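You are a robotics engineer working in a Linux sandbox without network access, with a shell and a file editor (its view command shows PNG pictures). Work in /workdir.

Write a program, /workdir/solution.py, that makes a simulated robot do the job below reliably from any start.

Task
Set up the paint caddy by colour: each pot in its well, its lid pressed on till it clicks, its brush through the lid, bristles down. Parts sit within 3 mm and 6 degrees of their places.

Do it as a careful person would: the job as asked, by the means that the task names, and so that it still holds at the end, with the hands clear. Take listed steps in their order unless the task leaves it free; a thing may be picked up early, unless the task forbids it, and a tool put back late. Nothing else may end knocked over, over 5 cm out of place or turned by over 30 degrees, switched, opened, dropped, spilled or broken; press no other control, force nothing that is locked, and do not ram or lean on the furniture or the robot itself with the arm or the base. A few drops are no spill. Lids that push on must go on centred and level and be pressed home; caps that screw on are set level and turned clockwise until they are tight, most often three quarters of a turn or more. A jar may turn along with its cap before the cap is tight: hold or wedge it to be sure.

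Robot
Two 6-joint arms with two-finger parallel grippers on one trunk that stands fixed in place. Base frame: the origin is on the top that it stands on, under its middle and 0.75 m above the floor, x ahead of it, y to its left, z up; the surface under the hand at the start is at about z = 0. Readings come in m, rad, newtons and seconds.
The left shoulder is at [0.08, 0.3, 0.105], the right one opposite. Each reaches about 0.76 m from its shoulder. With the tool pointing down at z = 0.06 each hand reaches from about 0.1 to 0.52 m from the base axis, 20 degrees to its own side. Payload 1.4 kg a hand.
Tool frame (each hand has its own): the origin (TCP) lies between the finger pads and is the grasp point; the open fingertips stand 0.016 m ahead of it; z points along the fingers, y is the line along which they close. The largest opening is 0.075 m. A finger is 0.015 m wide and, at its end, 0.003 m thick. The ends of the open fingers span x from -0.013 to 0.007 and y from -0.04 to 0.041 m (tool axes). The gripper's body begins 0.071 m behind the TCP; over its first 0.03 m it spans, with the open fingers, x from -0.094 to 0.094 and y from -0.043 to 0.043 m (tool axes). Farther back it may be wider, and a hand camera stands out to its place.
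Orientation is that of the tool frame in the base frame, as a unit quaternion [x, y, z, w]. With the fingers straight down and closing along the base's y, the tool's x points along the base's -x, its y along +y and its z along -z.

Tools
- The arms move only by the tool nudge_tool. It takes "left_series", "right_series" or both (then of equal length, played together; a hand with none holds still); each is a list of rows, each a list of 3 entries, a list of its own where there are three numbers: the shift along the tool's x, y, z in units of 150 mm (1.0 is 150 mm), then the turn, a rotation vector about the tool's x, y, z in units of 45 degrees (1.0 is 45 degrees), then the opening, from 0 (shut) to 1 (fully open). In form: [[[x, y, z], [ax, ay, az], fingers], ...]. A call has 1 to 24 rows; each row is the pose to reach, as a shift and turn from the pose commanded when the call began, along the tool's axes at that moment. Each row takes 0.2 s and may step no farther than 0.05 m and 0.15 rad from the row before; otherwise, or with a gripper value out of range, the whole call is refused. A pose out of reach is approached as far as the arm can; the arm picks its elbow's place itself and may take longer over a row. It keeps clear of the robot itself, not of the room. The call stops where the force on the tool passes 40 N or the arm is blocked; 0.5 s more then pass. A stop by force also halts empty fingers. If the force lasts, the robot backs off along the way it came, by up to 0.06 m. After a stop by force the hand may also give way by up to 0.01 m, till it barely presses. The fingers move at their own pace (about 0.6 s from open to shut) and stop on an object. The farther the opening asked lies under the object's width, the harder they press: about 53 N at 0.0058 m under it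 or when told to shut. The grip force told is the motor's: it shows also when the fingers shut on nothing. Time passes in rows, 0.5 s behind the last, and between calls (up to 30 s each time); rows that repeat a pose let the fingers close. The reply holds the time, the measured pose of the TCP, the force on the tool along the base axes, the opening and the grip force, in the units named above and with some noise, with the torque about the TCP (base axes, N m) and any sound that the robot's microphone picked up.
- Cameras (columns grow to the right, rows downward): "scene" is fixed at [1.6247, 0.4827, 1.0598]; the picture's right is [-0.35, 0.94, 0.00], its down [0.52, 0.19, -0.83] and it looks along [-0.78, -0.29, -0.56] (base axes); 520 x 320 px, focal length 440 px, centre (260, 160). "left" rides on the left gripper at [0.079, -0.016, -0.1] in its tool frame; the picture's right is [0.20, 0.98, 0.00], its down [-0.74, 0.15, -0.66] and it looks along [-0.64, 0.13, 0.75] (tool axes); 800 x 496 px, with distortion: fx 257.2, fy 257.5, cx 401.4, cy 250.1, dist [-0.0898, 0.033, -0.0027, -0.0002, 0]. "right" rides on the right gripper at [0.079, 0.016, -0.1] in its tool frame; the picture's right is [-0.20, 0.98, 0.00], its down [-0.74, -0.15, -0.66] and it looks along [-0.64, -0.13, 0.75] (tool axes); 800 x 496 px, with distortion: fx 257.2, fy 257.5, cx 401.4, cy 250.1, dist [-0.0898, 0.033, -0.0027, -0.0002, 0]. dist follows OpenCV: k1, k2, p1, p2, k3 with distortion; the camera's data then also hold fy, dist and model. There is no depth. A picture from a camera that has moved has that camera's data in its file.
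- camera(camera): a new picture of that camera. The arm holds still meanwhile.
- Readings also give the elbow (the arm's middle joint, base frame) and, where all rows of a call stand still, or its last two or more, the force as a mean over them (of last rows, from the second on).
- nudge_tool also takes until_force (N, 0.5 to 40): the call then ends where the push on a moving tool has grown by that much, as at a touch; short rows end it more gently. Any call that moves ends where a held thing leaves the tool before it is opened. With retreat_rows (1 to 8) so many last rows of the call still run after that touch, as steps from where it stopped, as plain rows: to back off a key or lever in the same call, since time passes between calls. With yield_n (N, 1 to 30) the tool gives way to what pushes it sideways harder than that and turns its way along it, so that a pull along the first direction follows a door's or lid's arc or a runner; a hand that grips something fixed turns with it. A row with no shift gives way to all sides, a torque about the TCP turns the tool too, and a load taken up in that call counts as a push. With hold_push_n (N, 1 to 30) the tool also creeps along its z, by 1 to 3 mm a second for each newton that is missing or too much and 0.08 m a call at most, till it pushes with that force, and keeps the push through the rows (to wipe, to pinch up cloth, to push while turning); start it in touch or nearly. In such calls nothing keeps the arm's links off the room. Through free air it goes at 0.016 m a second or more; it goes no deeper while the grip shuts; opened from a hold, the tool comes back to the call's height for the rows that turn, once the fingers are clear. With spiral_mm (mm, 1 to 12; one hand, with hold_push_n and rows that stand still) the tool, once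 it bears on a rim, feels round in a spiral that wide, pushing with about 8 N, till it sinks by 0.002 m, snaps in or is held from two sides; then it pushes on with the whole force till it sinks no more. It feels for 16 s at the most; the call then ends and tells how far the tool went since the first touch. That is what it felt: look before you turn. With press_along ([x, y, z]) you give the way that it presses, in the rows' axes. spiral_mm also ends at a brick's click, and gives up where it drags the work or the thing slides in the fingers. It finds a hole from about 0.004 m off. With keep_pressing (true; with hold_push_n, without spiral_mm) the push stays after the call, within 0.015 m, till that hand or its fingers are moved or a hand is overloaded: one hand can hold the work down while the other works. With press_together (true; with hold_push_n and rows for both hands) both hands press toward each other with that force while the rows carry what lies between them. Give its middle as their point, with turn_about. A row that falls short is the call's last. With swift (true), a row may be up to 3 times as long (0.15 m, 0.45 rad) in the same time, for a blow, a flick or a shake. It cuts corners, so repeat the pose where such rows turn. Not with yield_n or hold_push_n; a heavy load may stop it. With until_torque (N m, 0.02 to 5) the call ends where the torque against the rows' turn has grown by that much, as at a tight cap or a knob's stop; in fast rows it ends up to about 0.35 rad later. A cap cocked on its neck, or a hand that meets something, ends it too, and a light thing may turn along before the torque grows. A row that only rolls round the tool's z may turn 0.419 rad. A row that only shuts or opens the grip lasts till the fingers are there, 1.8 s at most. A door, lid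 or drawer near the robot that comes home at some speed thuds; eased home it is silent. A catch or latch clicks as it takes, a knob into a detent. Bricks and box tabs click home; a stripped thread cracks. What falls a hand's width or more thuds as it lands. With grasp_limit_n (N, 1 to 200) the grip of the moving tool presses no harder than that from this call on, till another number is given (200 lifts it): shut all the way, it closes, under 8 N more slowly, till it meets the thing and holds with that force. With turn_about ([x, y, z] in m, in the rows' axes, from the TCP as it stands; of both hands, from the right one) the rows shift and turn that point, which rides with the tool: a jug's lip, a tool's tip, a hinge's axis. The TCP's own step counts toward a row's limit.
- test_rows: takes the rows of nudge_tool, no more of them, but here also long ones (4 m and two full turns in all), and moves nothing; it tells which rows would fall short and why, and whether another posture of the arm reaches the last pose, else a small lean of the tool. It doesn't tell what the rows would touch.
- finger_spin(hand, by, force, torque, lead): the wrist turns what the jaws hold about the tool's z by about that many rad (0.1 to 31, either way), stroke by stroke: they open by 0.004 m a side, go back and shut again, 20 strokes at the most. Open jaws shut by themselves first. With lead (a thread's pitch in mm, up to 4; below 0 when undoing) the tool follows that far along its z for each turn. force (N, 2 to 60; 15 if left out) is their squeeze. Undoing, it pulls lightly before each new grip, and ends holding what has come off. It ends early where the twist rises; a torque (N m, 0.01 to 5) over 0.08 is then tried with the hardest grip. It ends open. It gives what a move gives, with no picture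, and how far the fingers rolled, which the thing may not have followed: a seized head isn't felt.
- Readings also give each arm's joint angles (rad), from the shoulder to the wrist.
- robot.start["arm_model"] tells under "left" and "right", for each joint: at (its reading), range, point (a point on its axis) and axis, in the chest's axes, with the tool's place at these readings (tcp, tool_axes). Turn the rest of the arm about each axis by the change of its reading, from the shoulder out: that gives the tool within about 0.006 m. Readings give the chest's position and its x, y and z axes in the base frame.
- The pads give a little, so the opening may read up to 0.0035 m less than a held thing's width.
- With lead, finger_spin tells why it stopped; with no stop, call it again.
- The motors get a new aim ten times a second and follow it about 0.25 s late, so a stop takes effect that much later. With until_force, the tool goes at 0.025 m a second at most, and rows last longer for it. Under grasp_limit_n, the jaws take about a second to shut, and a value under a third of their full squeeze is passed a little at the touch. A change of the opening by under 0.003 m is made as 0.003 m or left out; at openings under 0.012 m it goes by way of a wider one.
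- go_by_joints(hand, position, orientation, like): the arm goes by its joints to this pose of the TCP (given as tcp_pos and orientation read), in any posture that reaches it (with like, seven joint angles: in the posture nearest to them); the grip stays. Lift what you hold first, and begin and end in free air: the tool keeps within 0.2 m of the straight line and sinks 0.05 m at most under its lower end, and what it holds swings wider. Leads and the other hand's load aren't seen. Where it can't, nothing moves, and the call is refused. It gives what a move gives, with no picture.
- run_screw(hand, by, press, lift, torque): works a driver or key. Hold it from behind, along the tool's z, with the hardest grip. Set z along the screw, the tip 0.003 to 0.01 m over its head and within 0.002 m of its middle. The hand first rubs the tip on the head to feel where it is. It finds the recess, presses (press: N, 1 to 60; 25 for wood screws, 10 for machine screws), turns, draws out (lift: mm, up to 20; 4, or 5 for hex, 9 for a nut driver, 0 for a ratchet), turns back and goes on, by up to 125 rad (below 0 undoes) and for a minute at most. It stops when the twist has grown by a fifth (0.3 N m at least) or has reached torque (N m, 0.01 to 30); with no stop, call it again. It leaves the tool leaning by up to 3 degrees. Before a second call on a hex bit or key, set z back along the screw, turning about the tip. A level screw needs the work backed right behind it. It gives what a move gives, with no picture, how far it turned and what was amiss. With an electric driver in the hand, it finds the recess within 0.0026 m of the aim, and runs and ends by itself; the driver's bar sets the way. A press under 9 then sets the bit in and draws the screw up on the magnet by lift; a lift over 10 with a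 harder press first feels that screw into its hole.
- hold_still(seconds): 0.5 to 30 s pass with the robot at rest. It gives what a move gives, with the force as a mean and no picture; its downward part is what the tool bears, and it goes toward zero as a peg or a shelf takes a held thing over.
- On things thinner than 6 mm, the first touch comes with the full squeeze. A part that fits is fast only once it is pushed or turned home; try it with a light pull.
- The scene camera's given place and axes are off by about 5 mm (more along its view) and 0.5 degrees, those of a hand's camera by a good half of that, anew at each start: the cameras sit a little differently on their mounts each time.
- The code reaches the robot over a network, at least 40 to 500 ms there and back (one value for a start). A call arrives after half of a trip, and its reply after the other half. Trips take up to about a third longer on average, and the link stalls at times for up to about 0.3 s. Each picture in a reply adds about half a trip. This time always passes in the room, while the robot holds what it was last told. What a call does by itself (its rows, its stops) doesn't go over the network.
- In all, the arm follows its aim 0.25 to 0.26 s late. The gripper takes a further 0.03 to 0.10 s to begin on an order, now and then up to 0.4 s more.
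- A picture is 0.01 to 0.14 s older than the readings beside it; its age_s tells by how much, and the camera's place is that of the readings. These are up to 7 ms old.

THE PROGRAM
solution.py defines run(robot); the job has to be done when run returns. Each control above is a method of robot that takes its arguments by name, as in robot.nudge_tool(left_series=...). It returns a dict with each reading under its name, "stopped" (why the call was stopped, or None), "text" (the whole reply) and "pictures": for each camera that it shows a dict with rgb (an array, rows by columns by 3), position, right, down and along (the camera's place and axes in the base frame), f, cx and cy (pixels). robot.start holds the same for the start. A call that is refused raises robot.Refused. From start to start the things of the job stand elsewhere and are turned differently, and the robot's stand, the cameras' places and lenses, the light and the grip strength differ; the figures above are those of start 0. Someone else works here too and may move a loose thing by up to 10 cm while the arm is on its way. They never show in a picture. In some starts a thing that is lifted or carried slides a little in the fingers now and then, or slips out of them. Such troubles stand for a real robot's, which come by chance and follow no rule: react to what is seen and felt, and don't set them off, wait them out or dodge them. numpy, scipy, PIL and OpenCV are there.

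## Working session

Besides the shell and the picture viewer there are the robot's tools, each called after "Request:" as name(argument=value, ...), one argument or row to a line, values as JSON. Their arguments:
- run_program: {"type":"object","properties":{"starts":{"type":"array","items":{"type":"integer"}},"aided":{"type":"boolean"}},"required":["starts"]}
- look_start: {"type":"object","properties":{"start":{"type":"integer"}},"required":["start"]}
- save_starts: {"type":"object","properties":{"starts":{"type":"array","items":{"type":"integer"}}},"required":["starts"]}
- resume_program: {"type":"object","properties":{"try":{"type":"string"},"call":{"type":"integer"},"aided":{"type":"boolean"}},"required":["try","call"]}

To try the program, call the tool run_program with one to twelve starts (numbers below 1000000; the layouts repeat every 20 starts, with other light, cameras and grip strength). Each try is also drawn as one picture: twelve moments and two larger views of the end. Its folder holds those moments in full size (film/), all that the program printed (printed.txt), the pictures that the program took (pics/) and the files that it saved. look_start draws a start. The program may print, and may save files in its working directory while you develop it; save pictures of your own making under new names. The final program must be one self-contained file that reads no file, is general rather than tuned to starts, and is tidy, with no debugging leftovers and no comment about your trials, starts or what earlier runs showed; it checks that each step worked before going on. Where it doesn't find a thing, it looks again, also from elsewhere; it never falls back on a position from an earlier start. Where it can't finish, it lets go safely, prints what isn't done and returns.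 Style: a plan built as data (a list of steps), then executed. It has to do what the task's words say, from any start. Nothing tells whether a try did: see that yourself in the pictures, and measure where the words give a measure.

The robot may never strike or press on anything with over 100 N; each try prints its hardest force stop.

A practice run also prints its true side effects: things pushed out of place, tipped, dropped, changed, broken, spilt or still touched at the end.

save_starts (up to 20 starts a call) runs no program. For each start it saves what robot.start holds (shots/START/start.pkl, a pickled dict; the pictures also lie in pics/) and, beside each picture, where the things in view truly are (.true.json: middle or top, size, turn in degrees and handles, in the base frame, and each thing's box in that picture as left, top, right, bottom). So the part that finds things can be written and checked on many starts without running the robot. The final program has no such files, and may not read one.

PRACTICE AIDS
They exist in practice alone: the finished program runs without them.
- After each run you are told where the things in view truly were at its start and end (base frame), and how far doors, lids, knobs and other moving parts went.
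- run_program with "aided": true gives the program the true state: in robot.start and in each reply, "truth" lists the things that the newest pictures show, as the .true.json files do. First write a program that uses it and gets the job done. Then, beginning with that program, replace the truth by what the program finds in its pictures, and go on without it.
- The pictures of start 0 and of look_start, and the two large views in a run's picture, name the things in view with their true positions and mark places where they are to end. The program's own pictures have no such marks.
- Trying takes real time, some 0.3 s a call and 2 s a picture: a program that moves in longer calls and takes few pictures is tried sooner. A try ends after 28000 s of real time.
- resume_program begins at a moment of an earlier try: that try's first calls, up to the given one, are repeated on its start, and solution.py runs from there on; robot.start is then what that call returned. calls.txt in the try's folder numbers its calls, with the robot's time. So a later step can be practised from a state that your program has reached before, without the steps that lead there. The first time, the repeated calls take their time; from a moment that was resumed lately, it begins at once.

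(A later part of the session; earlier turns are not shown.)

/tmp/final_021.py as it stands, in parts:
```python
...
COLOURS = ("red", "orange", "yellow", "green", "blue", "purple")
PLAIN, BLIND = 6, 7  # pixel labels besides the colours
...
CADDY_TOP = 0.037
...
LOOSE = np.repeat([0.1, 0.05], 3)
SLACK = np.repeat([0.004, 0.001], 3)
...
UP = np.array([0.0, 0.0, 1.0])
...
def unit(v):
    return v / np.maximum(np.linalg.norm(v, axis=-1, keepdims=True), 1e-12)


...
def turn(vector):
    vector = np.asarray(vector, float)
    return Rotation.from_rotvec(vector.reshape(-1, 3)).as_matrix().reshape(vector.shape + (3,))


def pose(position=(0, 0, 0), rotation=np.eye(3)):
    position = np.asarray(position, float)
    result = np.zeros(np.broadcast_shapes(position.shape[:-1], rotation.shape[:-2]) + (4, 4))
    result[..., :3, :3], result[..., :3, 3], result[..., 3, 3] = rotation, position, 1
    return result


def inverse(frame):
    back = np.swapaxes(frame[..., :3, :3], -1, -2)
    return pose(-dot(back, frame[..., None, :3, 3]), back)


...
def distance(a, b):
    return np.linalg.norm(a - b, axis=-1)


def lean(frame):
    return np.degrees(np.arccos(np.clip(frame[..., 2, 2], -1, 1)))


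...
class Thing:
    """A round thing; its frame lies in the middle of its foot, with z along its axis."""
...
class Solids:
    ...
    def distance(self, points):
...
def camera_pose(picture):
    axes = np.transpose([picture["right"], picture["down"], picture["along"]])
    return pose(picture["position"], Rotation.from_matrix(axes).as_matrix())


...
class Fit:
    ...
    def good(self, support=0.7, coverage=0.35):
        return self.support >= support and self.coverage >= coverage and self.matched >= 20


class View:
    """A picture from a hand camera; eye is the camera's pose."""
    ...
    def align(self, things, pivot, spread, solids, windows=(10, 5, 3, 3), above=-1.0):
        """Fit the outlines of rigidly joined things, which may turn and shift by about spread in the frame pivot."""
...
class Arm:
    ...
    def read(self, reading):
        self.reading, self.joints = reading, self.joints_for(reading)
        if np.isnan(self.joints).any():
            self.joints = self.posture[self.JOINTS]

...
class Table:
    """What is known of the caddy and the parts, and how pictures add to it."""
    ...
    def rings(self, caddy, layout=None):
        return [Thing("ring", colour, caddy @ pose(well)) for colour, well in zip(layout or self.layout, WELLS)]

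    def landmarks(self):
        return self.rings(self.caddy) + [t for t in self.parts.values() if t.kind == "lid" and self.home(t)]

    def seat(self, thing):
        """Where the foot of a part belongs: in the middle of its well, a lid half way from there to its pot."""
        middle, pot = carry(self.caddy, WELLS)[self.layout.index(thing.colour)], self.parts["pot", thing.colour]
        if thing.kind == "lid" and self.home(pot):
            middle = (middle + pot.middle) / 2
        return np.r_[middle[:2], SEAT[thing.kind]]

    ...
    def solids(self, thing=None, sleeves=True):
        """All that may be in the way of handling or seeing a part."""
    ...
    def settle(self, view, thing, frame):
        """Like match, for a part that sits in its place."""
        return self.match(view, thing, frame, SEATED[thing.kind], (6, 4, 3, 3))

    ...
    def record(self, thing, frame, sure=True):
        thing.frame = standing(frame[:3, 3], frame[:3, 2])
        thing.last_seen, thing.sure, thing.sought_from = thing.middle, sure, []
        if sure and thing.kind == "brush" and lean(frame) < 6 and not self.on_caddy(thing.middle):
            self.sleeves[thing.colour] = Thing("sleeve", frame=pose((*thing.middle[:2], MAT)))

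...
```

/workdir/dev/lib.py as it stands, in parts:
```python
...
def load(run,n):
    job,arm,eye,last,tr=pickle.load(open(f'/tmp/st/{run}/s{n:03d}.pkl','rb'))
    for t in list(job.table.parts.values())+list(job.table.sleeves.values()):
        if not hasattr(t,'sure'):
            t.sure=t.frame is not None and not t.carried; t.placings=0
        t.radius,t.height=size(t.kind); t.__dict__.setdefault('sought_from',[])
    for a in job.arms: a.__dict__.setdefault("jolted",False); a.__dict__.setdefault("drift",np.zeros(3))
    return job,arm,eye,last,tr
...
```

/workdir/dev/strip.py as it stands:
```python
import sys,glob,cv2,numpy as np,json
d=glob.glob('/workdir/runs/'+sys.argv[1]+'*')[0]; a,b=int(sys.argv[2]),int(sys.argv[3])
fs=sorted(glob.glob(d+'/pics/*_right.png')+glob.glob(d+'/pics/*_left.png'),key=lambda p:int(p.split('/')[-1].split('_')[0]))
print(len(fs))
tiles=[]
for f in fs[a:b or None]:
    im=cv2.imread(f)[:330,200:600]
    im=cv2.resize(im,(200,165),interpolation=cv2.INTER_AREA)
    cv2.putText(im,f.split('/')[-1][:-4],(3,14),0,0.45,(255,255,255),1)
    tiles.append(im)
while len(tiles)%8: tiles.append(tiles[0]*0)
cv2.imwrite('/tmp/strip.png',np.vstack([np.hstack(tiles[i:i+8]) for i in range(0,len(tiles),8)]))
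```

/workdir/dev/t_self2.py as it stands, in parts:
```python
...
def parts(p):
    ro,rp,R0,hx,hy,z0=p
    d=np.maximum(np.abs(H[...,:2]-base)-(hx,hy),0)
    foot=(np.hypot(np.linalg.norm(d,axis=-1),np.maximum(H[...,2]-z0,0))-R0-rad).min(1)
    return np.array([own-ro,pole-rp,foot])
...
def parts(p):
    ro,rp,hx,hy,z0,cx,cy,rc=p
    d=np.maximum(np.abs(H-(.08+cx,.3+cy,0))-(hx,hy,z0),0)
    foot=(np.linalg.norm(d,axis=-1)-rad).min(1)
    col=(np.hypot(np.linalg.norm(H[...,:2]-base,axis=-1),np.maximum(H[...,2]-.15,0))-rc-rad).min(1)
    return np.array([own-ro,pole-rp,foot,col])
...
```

View /tmp/ends.png

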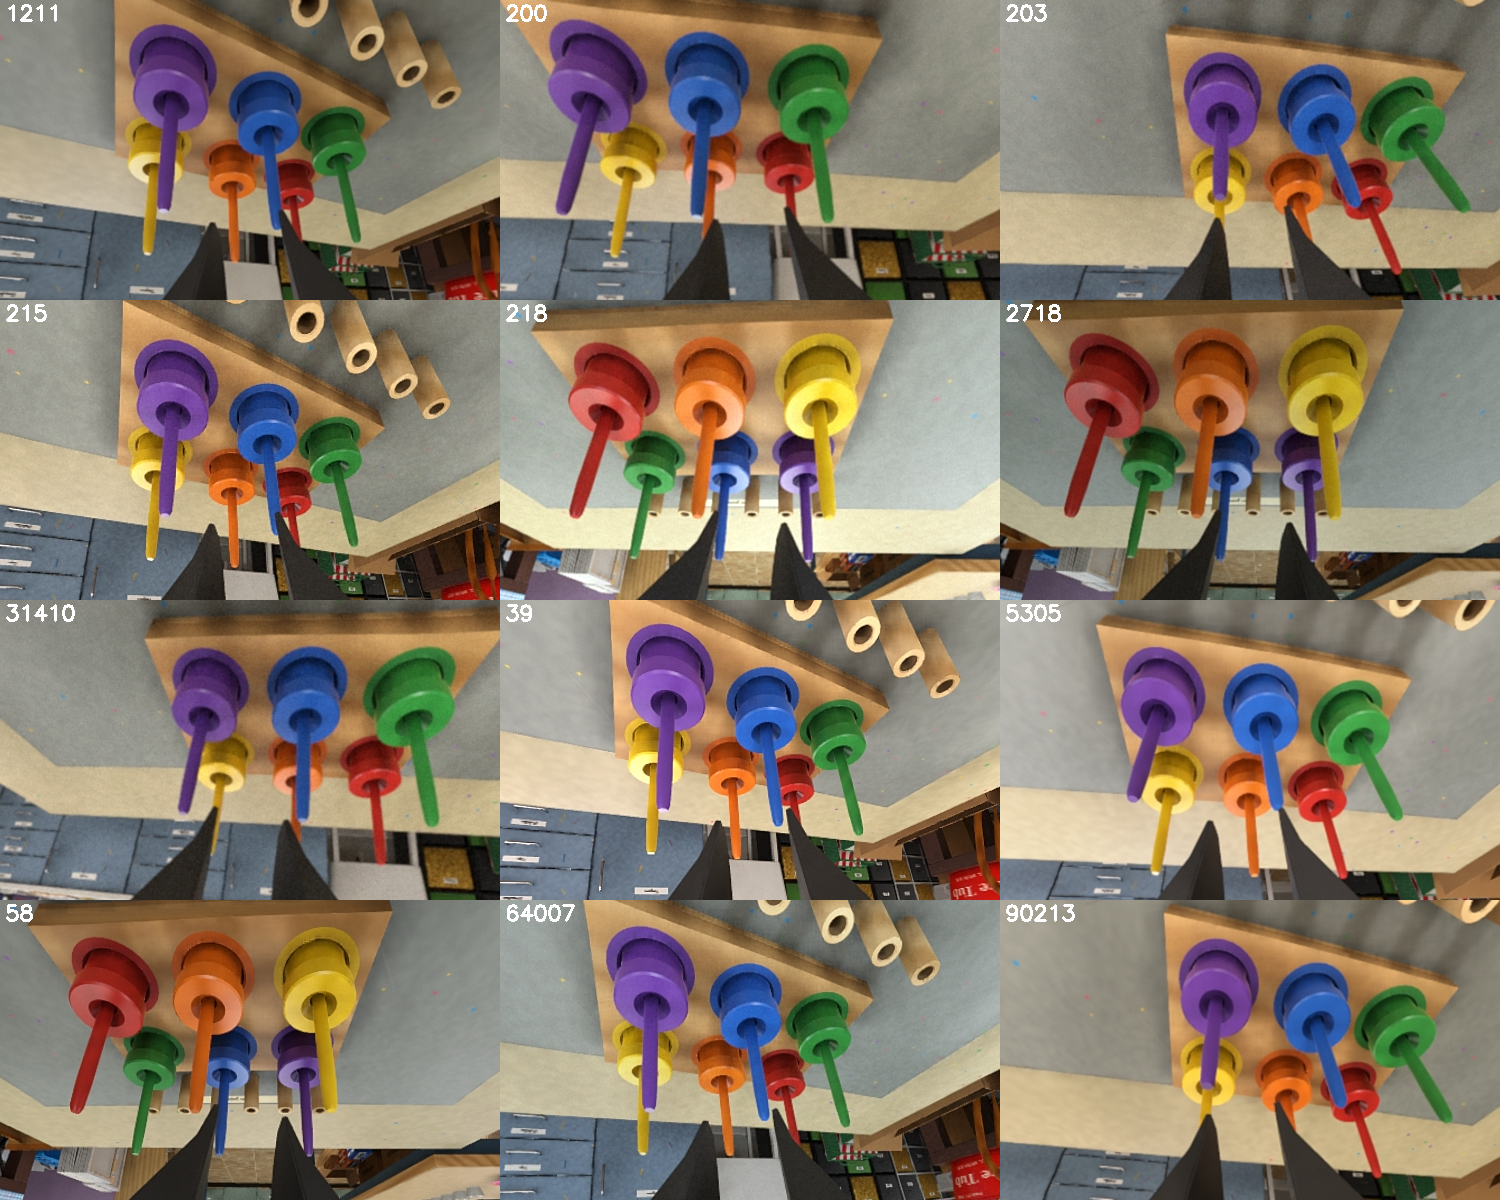

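```bash
cd /workdir && cat > dev/t_over.py <<'EOF'
"""Brush offsets measured in the last picture of the final-build tries, against the truth (mm from nominal wells)."""
import sys,glob,json,numpy as np,cv2
exec(compile(open('/tmp/final_021.py').read(),'final','exec'))
N=(np.nan,np.nan)
TR={400:[(1,-1),(1,0),(0,0),(1,1),(0,0),(-1,0)],401:[(0,1),(2,1),(1,-1),(0,0),(-1,-2),(0,-1)],402:[(1,1),(1,0),(2,-1),(-2,1),(0,0),(0,1)],
403:[(1,1),(0,-2),(1,-1),(0,1),(0,0),(-1,0)],404:[(-1,2),(0,1),(1,-1),(2,1),(1,-2),(2,0)],405:[(-2,-1),(0,-1),(0,-1),(-2,-1),(-2,-1),(0,-1)],
406:[(1,1),(1,0),(2,0),(0,2),(-1,0),(0,0)],407:[(-1,2),(1,0),(1,-1),(1,1),(2,1),(1,0)],408:[(0,1),(1,0),(0,0),(0,2),(0,-1),(1,-1)],
409:[(0,-1),(2,2),(1,0),(-1,2),(-1,0),(0,0)],410:[(0,1),(-1,-1),(1,-1),(-2,2),(-1,-1),(0,-1)],411:[(0,0),(-1,0),(2,-1),(1,0),(1,2),(0,0)],
412:[(0,1),(1,0),(1,-1),(0,2),(-1,-1),(0,0)],413:[(0,-1),(0,0),(1,-1),(-1,0),(-2,0),(-2,0)],414:[(0,-1),(1,-1),(0,-1),(0,1),(1,0),(0,0)],
415:[(1,0),(-1,-1),(1,-2),(0,0),(0,0),(-1,0)],416:[(-1,-1),(0,-1),(0,-1),(1,2),(0,1),(0,1)],417:[(1,0),(0,-1),(0,-1),(2,1),(0,-1),(0,0)],
418:[(-1,-1),(1,-2),(0,-1),(1,0),(-1,0),(0,0)],419:[(1,2),(1,-1),(2,-1),(1,0),N,N],423:[(0,0),(-1,-1),(0,-1),(0,0),(-3,-1),(-3,-1)],
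425:[(0,1),(-1,-2),(0,-1),(0,0),(-1,-1),(0,-1)],436:[(1,1),(0,-1),(1,-1),(0,0),(0,1),(1,-1)],438:[(0,-1),(0,-2),(0,-2),(2,1),(3,-1),(0,0)],
200:[(0,1),(0,1),(-1,1),(1,2),(1,0),(1,0)],203:[(1,0),(0,0),(1,-1),(0,0),(0,0),(-1,-1)],215:[(0,0),(-1,-1),(1,0),(-2,-1),N,N],
218:[(0,-2),(0,0),(0,-1),(0,0),(1,0),(1,0)],58:[(-1,-1),(0,-2),(-1,0),(0,1),(-1,0),(0,0)],39:[(2,0),(0,-1),(1,-1),(-1,1),(1,-1),(1,-1)],
1211:[(-1,0),(1,1),(0,-1),(0,1),(-1,-2),(-1,0)],2718:[(0,-3),(1,-2),(2,-2),(-1,-1),(2,-1),(0,0)],5305:[(-1,1),(0,0),(1,0),(0,1),(-1,0),(0,-1)],
31410:[(1,1),(2,1),(2,0),(-1,0),(1,-1),(0,-1)],64007:[(0,2),(-1,0),(0,-1),(1,0),N,N],90213:[(0,-1),(0,-2),(-1,-2),(0,0),(-1,-2),(-2,-2)]}
YC={0:-25,12:-25,2:25,4:25,10:25,3:-125,13:-125,5:-175,18:125}
rows=[]
for st,tr in TR.items():
    d=glob.glob(f'/workdir/runs/02[123]_start{st}')[0]
    f=sorted(glob.glob(d+'/pics/*_right.png')+glob.glob(d+'/pics/*_left.png'),key=lambda p:int(p.split('/')[-1].split('_')[0]))[-1]
    p=json.load(open(f[:-4]+'.json')); p['rgb']=cv2.imread(f)[...,::-1]
    v=View(p,camera_pose(p)); side=1 if 'left' in f else -1
    T=Table(); lay=st%20; T.layout=['purple','blue','green','yellow','orange','red']
    T.caddy=pose((.26 if lay==18 else .39,YC.get(lay,-75)/1000,CADDY_TOP),turn(UP*np.pi*(lay==18)))
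    for t in T.parts.values(): t.clicked=t.kind=='lid'; T.record(t,pose(T.seat(t)))
    dark=(v.image.max(2)<75)&(v.labels==PLAIN); dark[:200]=0; v.labels[cv2.dilate(dark.astype(np.uint8),np.ones((3,3)))>0]=BLIND
    lids=[t for t in T.parts.values() if t.kind=='lid']
    eye0=v.eye.copy(); best=None
    for sh in [(x,y,0) for x in (-.02,-.01,0,.01,.02) for y in (-.01,0,.01)]:
        v.eye=pose(sh)@eye0
        fit=v.align(T.landmarks(),T.caddy,LOOSE/3,T.solids())
        if best is None or fit.matched>best[0]: best=fit.matched,inverse(fit.motion)@v.eye
    v.eye=best[1]
    for _ in range(3):
        fit=v.align(T.landmarks(),T.caddy,LOOSE/5,T.solids(),(3,3)); v.eye=inverse(fit.motion)@v.eye
        if 'lids' in sys.argv:
            for t in lids:
                fr,ft=T.settle(v,t,pose(T.seat(t)))
                if ft.good(.6,.3): T.record(t,fr)
    if 'rings' in sys.argv:
        fit=v.align(T.rings(T.caddy),T.caddy,SLACK*3,T.solids(),(3,3)); v.eye=inverse(fit.motion)@v.eye
    for c,t in zip(COLOURS,tr):
        b=T.parts['brush',c]; seat=T.seat(b); fr,ft=T.settle(v,b,pose(seat))
        est=(Thing('brush',frame=fr).middle-seat)[:2]*1000; t=np.array(t)+(np.array([.6,.5]) if lay in(3,13,5) else 0)
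        dep=unit((seat-v.eye[:3,3])[:2]); lat=dep[::-1]*(-1,1)
        rows.append((st,COLOURS.index(c),est@lat,t@lat,est@dep,t@dep,ft.good(.6,.4),lean(fr),fit.support,distance(seat[:2],v.eye[:2,3])))
a=np.array(rows,float); np.save('/tmp/over.npy',a); k=(a[:,6]>0)&~np.isnan(a[:,3])
print('usable',k.sum(),'of',len(a),'lateral err',(a[k,2]-a[k,3]).mean().round(2),(a[k,2]-a[k,3]).std().round(2),'truth sd',a[k,3].std().round(2),'depth err',(a[k,4]-a[k,5]).mean().round(2),(a[k,4]-a[k,5]).std().round(2),'truth sd',a[k,5].std().round(2),'lean',np.percentile(a[k,7],[50,90,100]).round(1))
for c in range(6):
    j=k&(a[:,1]==c); print(COLOURS[c],j.sum(),(a[j,2]-a[j,3]).mean().round(2),(a[j,2]-a[j,3]).std().round(2),end=' | ')
print(); print(a[np.isin(a[:,0],(2718,438,423))][:,:8].round(1))
EOF
export OMP_NUM_THREADS=1; (python3 dev/t_over.py > /tmp/o1.txt 2>&1 & python3 dev/t_over.py rings > /tmp/o2.txt 2>&1; wait); cat /tmp/o1.txt; head -2 /tmp/o2.txt
```

```text
usable 168 of 216 lateral err 0.05 0.69 truth sd 0.92 depth err -0.31 1.55 truth sd 1.03 lean [ 0.8  3.2 10.1]
red 17 -0.08 0.58 | orange 25 0.02 0.61 | yellow 28 0.26 0.84 | green 35 0.02 0.7 | blue 32 0.04 0.82 | purple 31 0.02 0.41 | 
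[[ 4.230e+02  0.000e+00 -3.000e-01  0.000e+00 -1.000e-01  8.000e-01
   1.000e+00  3.000e-01]
 [ 4.230e+02  1.000e+00 -3.000e-01 -3.000e-01  1.000e-01 -6.000e-01
   0.000e+00  5.000e-01]
 [ 4.230e+02  2.000e+00 -3.000e-01 -5.000e-01  2.000e-01  6.000e-01
   0.000e+00  7.000e-01]
 [ 4.230e+02  3.000e+00  1.000e-01 -2.000e-01  3.000e-01  8.000e-01
   1.000e+00  5.000e-01]
 [ 4.230e+02  4.000e+00  5.000e-01  9.000e-01 -4.000e-01 -2.300e+00
   1.000e+00  9.000e-01]
 [ 4.230e+02  5.000e+00  1.000e-01 -4.000e-01 -4.000e-01 -2.400e+00
   1.000e+00  7.000e-01]
 [ 4.380e+02  0.000e+00 -7.000e-01 -8.000e-01  4.000e-01  7.000e-01
   1.000e+00  6.000e-01]
 [ 4.380e+02  1.000e+00 -1.200e+00 -1.900e+00  1.000e-01  5.000e-01
   1.000e+00  3.000e-01]
 [ 4.380e+02  2.000e+00 -1.300e+00 -1.900e+00  3.000e-01 -6.000e-01
   1.000e+00  3.000e-01]
 [ 4.380e+02  3.000e+00  1.100e+00  1.800e+00 -8.000e-01  1.300e+00
   1.000e+00  1.400e+00]
 [ 4.380e+02  4.000e+00 -1.000e-01 -5.000e-01  2.000e-01  3.100e+00
   1.000e+00  3.000e-01]
 [ 4.380e+02  5.000e+00  1.000e-01  0.000e+00 -5.000e-01  0.000e+00
   1.000e+00  9.000e-01]
 [ 2.718e+03  0.000e+00 -9.000e-01 -2.200e+00  3.000e-01  2.000e+00
   1.000e+00  5.000e-01]
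 [ 2.718e+03  1.000e+00 -3.000e-01 -1.600e+00  1.000e-01  1.500e+00
   1.000e+00  2.000e-01]
 [ 2.718e+03  2.000e+00 -1.200e+00 -2.500e+00  2.000e-01  1.300e+00
   1.000e+00  3.000e-01]
 [ 2.718e+03  3.000e+00 -1.300e+00 -1.400e+00 -1.500e+00 -4.000e-01
   1.000e+00  2.800e+00]
 [ 2.718e+03  4.000e+00  4.000e-01 -6.000e-01 -3.000e-01  2.200e+00
   1.000e+00  7.000e-01]
 [ 2.718e+03  5.000e+00  5.000e-01  0.000e+00 -9.000e-01  0.000e+00
   1.000e+00  1.700e+00]]
usable 166 of 216 lateral err 0.0 0.6 truth sd 0.93 depth err -0.26 1.49 truth sd 1.04 lean [0.9 3.  9.7]
red 17 -0.05 0.43 | orange 25 0.03 0.65 | yellow 28 0.22 1.01 | green 34 0.02 0.42 | blue 31 -0.1 0.42 | purple 31 -0.11 0.34 | 
```

```bash
cd /workdir && python3 - <<'EOF'
s=open('dev/t_over.py').read()
s=s.replace("ft.good(.6,.4),lean(fr),fit.support,distance(seat[:2],v.eye[:2,3])))","ft.good(.6,.4),lean(fr),ft.support,ft.coverage,ft.matched,distance(seat[:2],v.eye[:2,3])))")
s=s.replace("np.save('/tmp/over.npy',a)","np.save('/tmp/over_%s.npy'%'_'.join(sys.argv[1:]),a)")
s=s.replace("print(); print(a[np.isin(a[:,0],(2718,438,423))][:,:8].round(1))","""print(); np.set_printoptions(suppress=True,linewidth=150)
e=a[:,2]-a[:,3]; print('robust sd',(1.48*np.median(abs(e[k]))).round(2)); print(a[k&(abs(e)>1)].round(2)); print(a[k&(abs(a[:,3])>1.9)].round(2))""")
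open('dev/t_over.py','w').write(s)
EOF
export OMP_NUM_THREADS=1; (python3 dev/t_over.py lids > /tmp/o1.txt 2>&1 & python3 dev/t_over.py rings > /tmp/o2.txt 2>&1; wait); head -3 /tmp/o1.txt; cat /tmp/o2.txt
```

```text
usable 171 of 216 lateral err 0.05 0.81 truth sd 0.92 depth err -0.24 1.6 truth sd 1.04 lean [ 0.9  3.9 10.3]
red 17 -0.08 0.47 | orange 25 -0.04 0.55 | yellow 30 0.31 1.21 | green 35 0.05 0.69 | blue 33 0.08 0.99 | purple 31 -0.11 0.34 | 
robust sd 0.48
usable 166 of 216 lateral err 0.0 0.6 truth sd 0.93 depth err -0.26 1.49 truth sd 1.04 lean [0.9 3.  9.7]
red 17 -0.05 0.43 | orange 25 0.03 0.65 | yellow 28 0.22 1.01 | green 34 0.02 0.42 | blue 31 -0.1 0.42 | purple 31 -0.11 0.34 | 
robust sd 0.49
[[404.     1.    -0.09   0.99  -1.22   0.12   1.     2.32   1.     0.68  52.     0.26]
 [218.     1.     2.3    0.     1.25   0.     1.     6.51   1.     0.44  34.     0.17]
 [218.     2.     4.02  -0.99   2.23  -0.15   1.     8.51   0.95   0.77  56.     0.15]]
[[ 402.      3.      1.46    1.95   -0.32   -1.1     1.      0.66    1.      0.87   67.      0.2 ]
 [ 404.      0.      1.6     2.24    1.4    -0.07    1.      2.76    0.98    0.64   49.      0.29]
 [ 404.      4.     -1.87   -2.15    0.09    0.62    1.      0.52    1.      0.84   65.      0.17]
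 [ 409.      3.      1.48    2.05    0.07    0.88    1.      0.23    1.      0.9    69.      0.24]
 [ 410.      3.      1.97    2.77   -0.18   -0.59    1.      0.44    1.      0.87   67.      0.2 ]
 [ 415.      2.     -1.54   -2.08   -1.22    0.81    1.      2.24    0.98    0.79   60.      0.24]
 [ 438.      1.     -1.39   -1.93    0.01    0.52    1.      0.58    1.      0.78   60.      0.15]
 [ 438.      2.     -1.34   -1.9     0.2    -0.61    1.      0.22    0.95    0.84   62.      0.16]
 [  58.      1.     -1.68   -1.92    0.33    0.57    1.      0.75    0.98    0.82   62.      0.16]
 [2718.      0.     -1.59   -2.23    0.73    2.      1.      1.3     1.      0.87   66.      0.19]
 [2718.      2.     -1.54   -2.51    0.72    1.3     1.      1.19    0.94    0.84   61.      0.15]]
```

```bash
cd /workdir && python3 dev/strip.py 023_start31410 40 88; grep -n "go_by" runs/023_start31410/calls.txt
```

```text
110
1:1 1.1 s go_by_joints
3:3 4.0 s go_by_joints
```

View /tmp/strip.png

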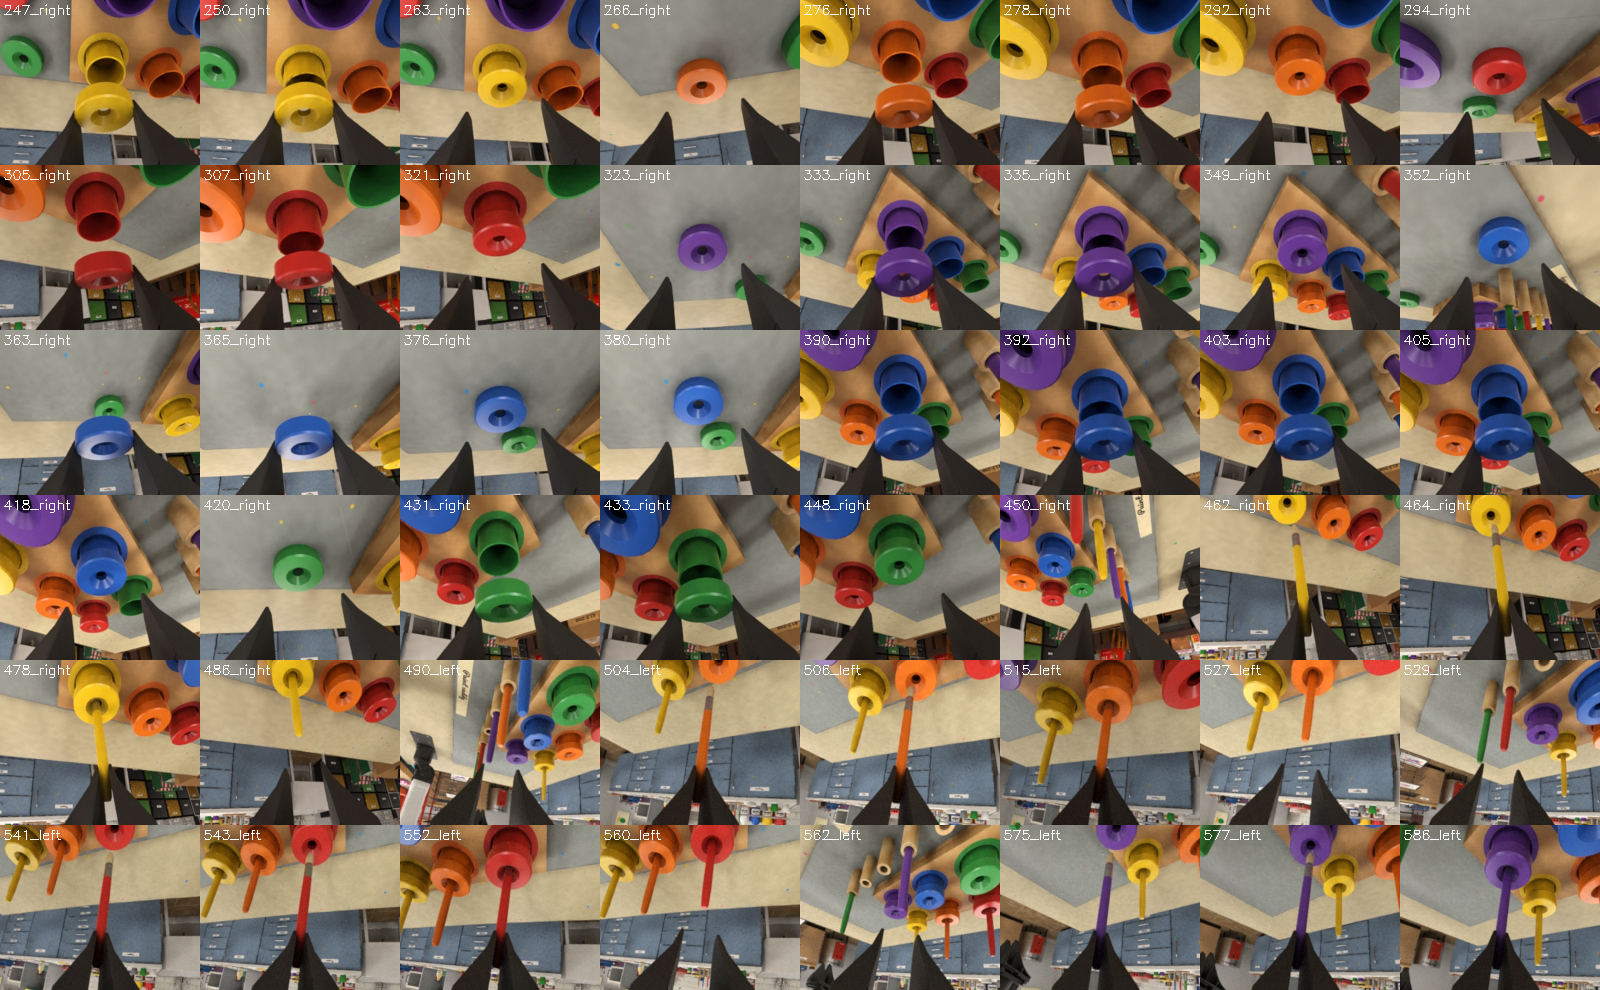

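```bash
cd /workdir; md5sum solution.py /tmp/final_021.py; wc -l src/*.py solution.py; cat src/c2_table.py
```

```text
2b510af20afb4d197208999025a0fcca  solution.py
2b510af20afb4d197208999025a0fcca  /tmp/final_021.py
   295 src/a_base.py
   193 src/b_vision.py
   284 src/c2_table.py
   304 src/c_arm.py
   457 src/d_job.py
  1495 solution.py
  3028 total

# ---------------------------------------------------------------- the table

class Table:
    """What is known of the caddy and the parts, and how pictures add to it."""

    def __init__(self):
        self.caddy, self.layout, self.sleeves = None, None, {}
        self.parts = {(kind, colour): Thing(kind, colour) for kind in KINDS for colour in COLOURS}

    def rings(self, caddy, layout=None):
        return [Thing("ring", colour, caddy @ pose(well)) for colour, well in zip(layout or self.layout, WELLS)]

    def landmarks(self):
        return self.rings(self.caddy) + [t for t in self.parts.values() if t.kind == "lid" and self.home(t)]

    def seat(self, thing):
        """Where the foot of a part belongs: in the middle of its well, a lid half way from there to its pot."""
        middle, pot = carry(self.caddy, WELLS)[self.layout.index(thing.colour)], self.parts["pot", thing.colour]
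        if thing.kind == "lid" and self.home(pot):
            middle = (middle + pot.middle) / 2
        return np.r_[middle[:2], SEAT[thing.kind]]

    def home(self, thing):
        """Whether a part is in its place. The well holds a pot and its lid; a brush is loose and needs a margin."""
        if not thing.sure or (thing.kind == "lid" and not thing.clicked):
            return False
        lenience = np.interp(thing.placings, (2, 5), (0, 1)) if thing.kind == "brush" else 2
        off = distance(thing.middle, self.seat(thing) + UP * thing.height / 2)
        return off < 0.002 + 0.001 * lenience and lean(thing.frame) < 1 + 1.5 * lenience

    def beneath(self, thing):
        """The parts that have to be home before this one."""
        return [self.parts[kind, thing.colour] for kind in KINDS[:KINDS.index(thing.kind)]]

    def solids(self, thing=None, sleeves=True):
        """All that may be in the way of handling or seeing a part."""
        if self.caddy is None:
            return Solids([POLE])
        others = [t for t in self.parts.values() if t.frame is not None and t is not thing]
        alike = [t for t in others + self.rings(self.caddy) if thing and t.colour == thing.colour]
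        others = [t for t in others if t not in alike] + list(self.sleeves.values()) * sleeves
        fixed = [POLE, (raised(self.caddy, -CADDY_HALF[2]), CADDY_HALF, False)]
        return Solids(fixed + [t.solid() for t in others], [t.solid() for t in alike])

    def spot_caddy(self, view):
        """The caddy's pose as the picture has it, found from nothing but the rings' colours.

        Lids may lie beside it as if they were a row of wells, so each ring has to match.
        """
        for discs in view.ring_grids()[:8]:
            layout, centres = [COLOURS[d[0]] for d in discs], np.array([d[1] for d in discs])
            if self.layout not in (None, layout):
                continue
            across = centres[3:].mean(0) - centres[:3].mean(0)
            frame = pose(centres.mean(0), turn(UP * np.arctan2(across[1], across[0])))

            def misses(step):
                wells = carry(moved(frame, step), WELLS)
                return np.r_[np.ravel(view.pixels(wells) - view.pixels(centres)), 3 * step / LOOSE]

            frame = moved(frame, least_squares(misses, np.zeros(6), x_scale=LOOSE).x)
            fit = view.align(self.rings(frame, layout), frame, LOOSE, Solids([POLE]))
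            frame = fit.motion @ frame
            each = [view.align([ring], frame, SLACK, Solids([POLE]), (3,)) for ring in self.rings(frame, layout)]
            dbg("spot", layout, desc(frame), fit, each)
            if fit.good(0.85, 0.6) and lean(frame) < 10 and all(ring.good(0.3, 0.3) for ring in each):
                self.layout = layout
                return frame
        return None

    def sight(self, arm, joints, view, guess):
        """Note where the picture has the caddy, as evidence of the arm's errors."""
        marks = self.landmarks() if guess is self.caddy else self.rings(guess)
        fit = view.align(marks, guess, LOOSE / 5, self.solids() if guess is self.caddy else Solids([POLE]))
        dbg("sight", arm.name, fit, "off", mm(step_to(fit.motion @ guess, guess)))
        if not fit.good(0.7, 0.0):
            return False
        noise = fit.doubt + np.diag(SLACK ** 2)
        arm.sightings.append((joints, view.eye, fit.motion @ guess, np.linalg.cholesky(np.linalg.inv(noise)).T))
        return True

    def calibrate(self, arms):
        """Fit the errors of the arms and the caddy's place to all sightings."""
        def caddy(values):
            return pose((*values[:2], CADDY_TOP), turn(UP * values[2]))

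        def misses(values):
            return np.concatenate([arm.misses(errors, caddy(values))
                                   for arm, errors in zip(arms, np.split(values[3:], len(arms)))])

        start = np.r_[self.caddy[:2, 3], np.arctan2(self.caddy[1, 0], self.caddy[0, 0])]
        values = least_squares(misses, np.concatenate([start] + [arm.errors for arm in arms]), x_scale=0.01).x
        self.caddy = caddy(values)
        for arm, errors in zip(arms, np.split(values[3:], len(arms))):
            arm.errors = errors

    def anchor(self, arm, view):
        """Correct the arm's idea of its own pose by the rings and lids in view."""
        view.anchored = self.sight(arm, arm.joints, view, self.caddy)
        if view.anchored:
            arm.errors = least_squares(arm.misses, arm.errors, args=(self.caddy,), x_scale=0.01, loss="soft_l1").x
            view.eye = arm.here @ arm.mount
            arm.offset = inverse(view.align(self.landmarks(), arm.here, SLACK, self.solids(), (3, 3)).motion)
            view.eye = arm.here @ arm.mount

    def showing(self, kind, frame):
        """The shape that a part shows where it is, and the height below which it can't be seen."""
        if kind == "lid" or lean(frame) > 30:
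            return kind, -1.0
        if self.on_caddy(frame[:3, 3]):
            return kind, MOUTH[kind] + 0.004
        return "stub" if kind == "brush" else kind, -1.0

    def on_caddy(self, points, margin=0.0):
        local = (points - self.caddy[:3, 3]) @ self.caddy[:3, :3]
        return (np.abs(local[..., :2]) < np.add(CADDY_HALF[:2], margin)).all(-1)

    def match(self, view, thing, frame, spread, windows=(10, 5, 3, 3)):
        """The part's pose in the picture, from a guess at it, and the fit."""
        shape, above = self.showing(thing.kind, frame)
        pivot, solids = pose(frame[:3, 3] + frame[:3, 2] * min(thing.height / 2, WAIST)), self.solids(thing)
        fit = max((view.align([Thing(kind, thing.colour, frame)], pivot, spread, solids, windows, above)
                   for kind in [shape] + ["shaft"] * (shape == "brush")), key=lambda fit: fit.matched)
        return fit.motion @ frame, fit

    def settle(self, view, thing, frame):
        """Like match, for a part that sits in its place."""
        return self.match(view, thing, frame, SEATED[thing.kind], (6, 4, 3, 3))

    def votes(self, view, thing, frames):
        shape, above = self.showing(thing.kind, frames[0])
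        return view.votes(shape, thing.colour, frames, above)

    def hole(self, view, brush):
        """The middle of the hole in a brush's lid, measured anew, as the brush may have pushed the lid along."""
        lid = self.beneath(brush)[-1]
        found = lid.clicked and self.recheck(view, lid, lid.frame)
        return np.r_[(lid.middle if found else self.seat(brush))[:2], SEAT["brush"] + WAIST]

    def stand_in_lid(self, view, brush):
        """Like match, for a brush that stands upright in its lid or has tipped against the edge of the hole."""
        hole = self.hole(view, brush)
        leaning = pose(hole, turn(LEANS)) @ pose(-UP * WAIST)
        frames = [pose(hole - UP * WAIST), *leaning[self.votes(view, brush, leaning).argsort()[-3:]]]
        frame, fit = max((self.settle(view, brush, frame) for frame in frames), key=lambda match: match[1].matched)
        top = carry(frame, UP[None] * brush.height)[0]
        aside = (top - hole) * (1, 1, 0)
        dbg("top", brush, mm(aside), "lid", mm(hole - self.seat(brush))[:2])
        waist = hole + capped(0.7 * aside, PLAY)
        axis = unit(top - waist) if np.linalg.norm(aside) > TIPPED else UP
        return standing(waist - axis * WAIST, axis), fit

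    def locate(self, view, thing, guess):
        """Like match, but a part is taken to be in its place or upright on the mat unless it plainly isn't."""
        seat = self.seat(thing)
        if thing.kind == "brush" and lean(guess) < 30:
            if not self.on_caddy(guess[:3, 3]):
                return self.match(view, thing, pose((*guess[:2, 3], MAT)), SLEEVED, (16, 10, 5, 3, 3))
            return self.stand_in_lid(view, thing)
        if thing.clicked or distance(guess[:3, 3], seat) < 0.01:
            return self.settle(view, thing, pose(seat))
        frame, fit = self.match(view, thing, guess, FREE)
        foot = Thing(thing.kind, frame=frame if fit.good() else guess).middle * (1, 1, 0) + MAT * UP
        upright, check = self.match(view, thing, pose(foot), STANDING, (8, 4, 3))
        if fit.good(0.8) and (fit.matched > 1.12 * check.matched or not check.good()):
            return frame, fit
        return upright, check

    def search(self, views, thing, around, reach):
        """The pose of a part that stands on the mat within reach of a place, or None."""
        feet = spots(0.004, MAT).reshape(-1, 3)
        feet = feet[(distance(feet[:, :2], around[:2]) < reach) & ~self.on_caddy(feet, thing.radius - 0.006)]
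        probes = [(0, 0, 0.11)] if thing.kind == "brush" else [(x, 0, thing.height / 2) for x in (-0.012, 0.012)]
        own, others = COLOURS.index(thing.colour), self.solids(thing, sleeves=False)
        likely = np.array([distance(feet, view.eye[:3, 3]) < SIGHT for view in views])
        for view, hits in zip(views, likely):
            labels, glare = view.label_at(view.pixels(feet[hits, None] + probes))
            hits[hits] = (labels == own).any(1) & ((labels == own) | glare).all(1)
            hits[hits] = ~others.hide(view.eye[:3, 3], feet[hits] + np.mean(probes, axis=0))
        some = likely.any(0)
        some[some] = others.distance(feet[some] + UP * thing.height / 2) > thing.radius / 2
        if not some.any():
            return None
        frames, likely = pose(feet[some]), likely[:, some]
        votes = np.zeros(likely.shape)
        for view, hits, row in zip(views, likely, votes):
            if hits.any():
                row[hits] = self.votes(view, thing, frames[hits])
        score = votes.sum(0)
        for _ in range(3):
            best = score.argmax()
            foot = frames[best, :3, 3]
            if score[best] < -0.2:
                break
            worth = [(likely[k, best] + votes[k, best]) / distance(view.eye[:3, 3], foot)
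                     for k, view in enumerate(views)]
            frame, fit = self.locate(views[np.argmax(worth)], thing, frames[best])
            dbg("search", thing, mm(foot), votes[:, best], "->", desc(frame), fit)
            if fit.good(np.interp(score[best], (0.2, 0.4, 1.4, 1.5), (0.9, 0.75, 0.75, 0.6)), 0.6):
                return frame
            score[distance(frames[:, :3, 3], foot) < 0.02] = -np.inf
        return None

    def recheck(self, view, thing, guess):
        """Whether the picture shows the part about where it is guessed to be; one that is plainly gone is forgotten."""
        if self.on_caddy(guess[:3, 3]) and not view.anchored:
            return False
        frame, fit = self.locate(view, thing, guess)
        if self.on_caddy(guess[:3, 3]): dbg("check", thing, desc(pose(-self.seat(thing)) @ frame), fit)  # dbg
        if fit.good(0.6, 0.4):
            self.record(thing, frame)
            return True
        if fit.coverage > 0.5 and fit.support < 0.4 and not thing.clicked:
            if thing.frame is not None: dbg("GONE", thing, fit)  # dbg
            thing.forget()
        return False

    def verify(self, view, thing):
        """Whether a part is still home, as far as the picture can tell."""
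        if view.anchored and self.home(thing):
            fit = self.settle(view, thing, pose(self.seat(thing)))[1]
            dbg("verify", thing, fit)
            if fit.coverage > 0.5 and fit.support < 0.35:
                thing.forget()
        return self.home(thing)

    def track(self, view, around):
        """Check the loose parts near a place against the picture and seek the lost ones; gives those that it shows."""
        loose = [t for t in self.parts.values() if not self.home(t)]
        loose = [t for t in loose if t.kind != "brush" or not t.sure or distance(t.middle, around) < 0.02]
        seen = []
        for thing in loose:
            guess = thing.frame
            if guess is None and thing.last_seen is not None and self.on_caddy(thing.last_seen):
                guess = pose(self.seat(thing))
            if guess is not None and distance(guess[:2, 3], around[:2]) < NEAR and self.recheck(view, thing, guess):
                seen.append(thing)
        for thing in loose:
            if thing not in seen and not thing.clicked:
                frame = self.search([view], thing, around, NEAR if thing.sure else np.inf)
                if frame is not None:
                    self.record(thing, frame)
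                    seen.append(thing)
        return seen

    def record(self, thing, frame, sure=True):
        if thing.last_seen is not None and sure and distance(Thing(thing.kind, frame=frame).middle, thing.last_seen) > 0.008: dbg("MOVED", thing, mm(thing.last_seen), "->", desc(frame))  # dbg
        thing.frame = standing(frame[:3, 3], frame[:3, 2])
        thing.last_seen, thing.sure, thing.sought_from = thing.middle, sure, []
        if sure and thing.kind == "brush" and lean(frame) < 6 and not self.on_caddy(thing.middle):
            self.sleeves[thing.colour] = Thing("sleeve", frame=pose((*thing.middle[:2], MAT)))

    def measure_load(self, arm, view):
        """Measure how the held part sits in the fingers; gives whether that worked."""
        def match(frame):
            body, funnel = (Thing(kind, thing.colour, frame) for kind in (thing.kind, "funnel"))
            fit = max((view.align(shapes, pose(pinch[:3, 3], frame[:3, :3]), spread, self.solids(thing), windows)
                       for shapes in [[body]] + [[body, funnel]] * (thing.kind == "lid")), key=lambda fit: fit.matched)
            dbg("load", thing, fit, "swell %.2f" % getattr(view, "swell", 0), "slip", mm(step_to(inverse(pinch) @ fit.motion @ frame @ inverse(arm.in_hand) @ pose(PINCH), np.eye(4))))
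            return fit.motion @ frame, fit

        thing, pinch = arm.held, arm.here @ pose(PINCH)
        spread = STEADY if thing.kind == "brush" and not arm.jolted else PINCHED
        windows = (20, 10, 5, 3, 3) if thing.kind == "brush" else (10, 5, 3, 3)
        frame, fit = match(arm.here @ arm.in_hand)
        if not fit.good(0.75, 0.2):
            slips = np.array([(0, a, 0, x, 0, z) for a in np.arange(-0.9, 0.91, 0.06)
                              for x in np.arange(-12, 13, 3) / 1000 for z in np.arange(-12, 25, 3) / 1000])
            frames = pinch @ moved(np.eye(4), slips) @ pose(-PINCH) @ arm.in_hand
            slid, check = match(frames[view.votes(thing.kind, thing.colour, frames).argmax()])
            if check.good(0.6, 0.2) and check.matched > 1.3 * fit.matched:
                frame, fit = slid, check
        if not fit.good(0.5, 0.2):
            return False
        thing.frame, arm.in_hand = frame, inverse(arm.here) @ frame
        return True

    def thread_load(self, arm, view):
        """Correct how the held brush is taken to sit in the fingers, knowing that it passes through its lid."""
        frame, hole = arm.held.frame, self.hole(view, arm.held)
        miss = hole - frame[:3, 3] - frame[:3, 2] * (hole[2] - frame[2, 3]) / frame[2, 2]
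        dbg("thread", arm.held, "miss", mm(miss), "lid", mm(hole - self.seat(arm.held))[:2])
        arm.in_hand = inverse(arm.here) @ pose(miss - capped(miss, PLAY / 2)) @ frame
```

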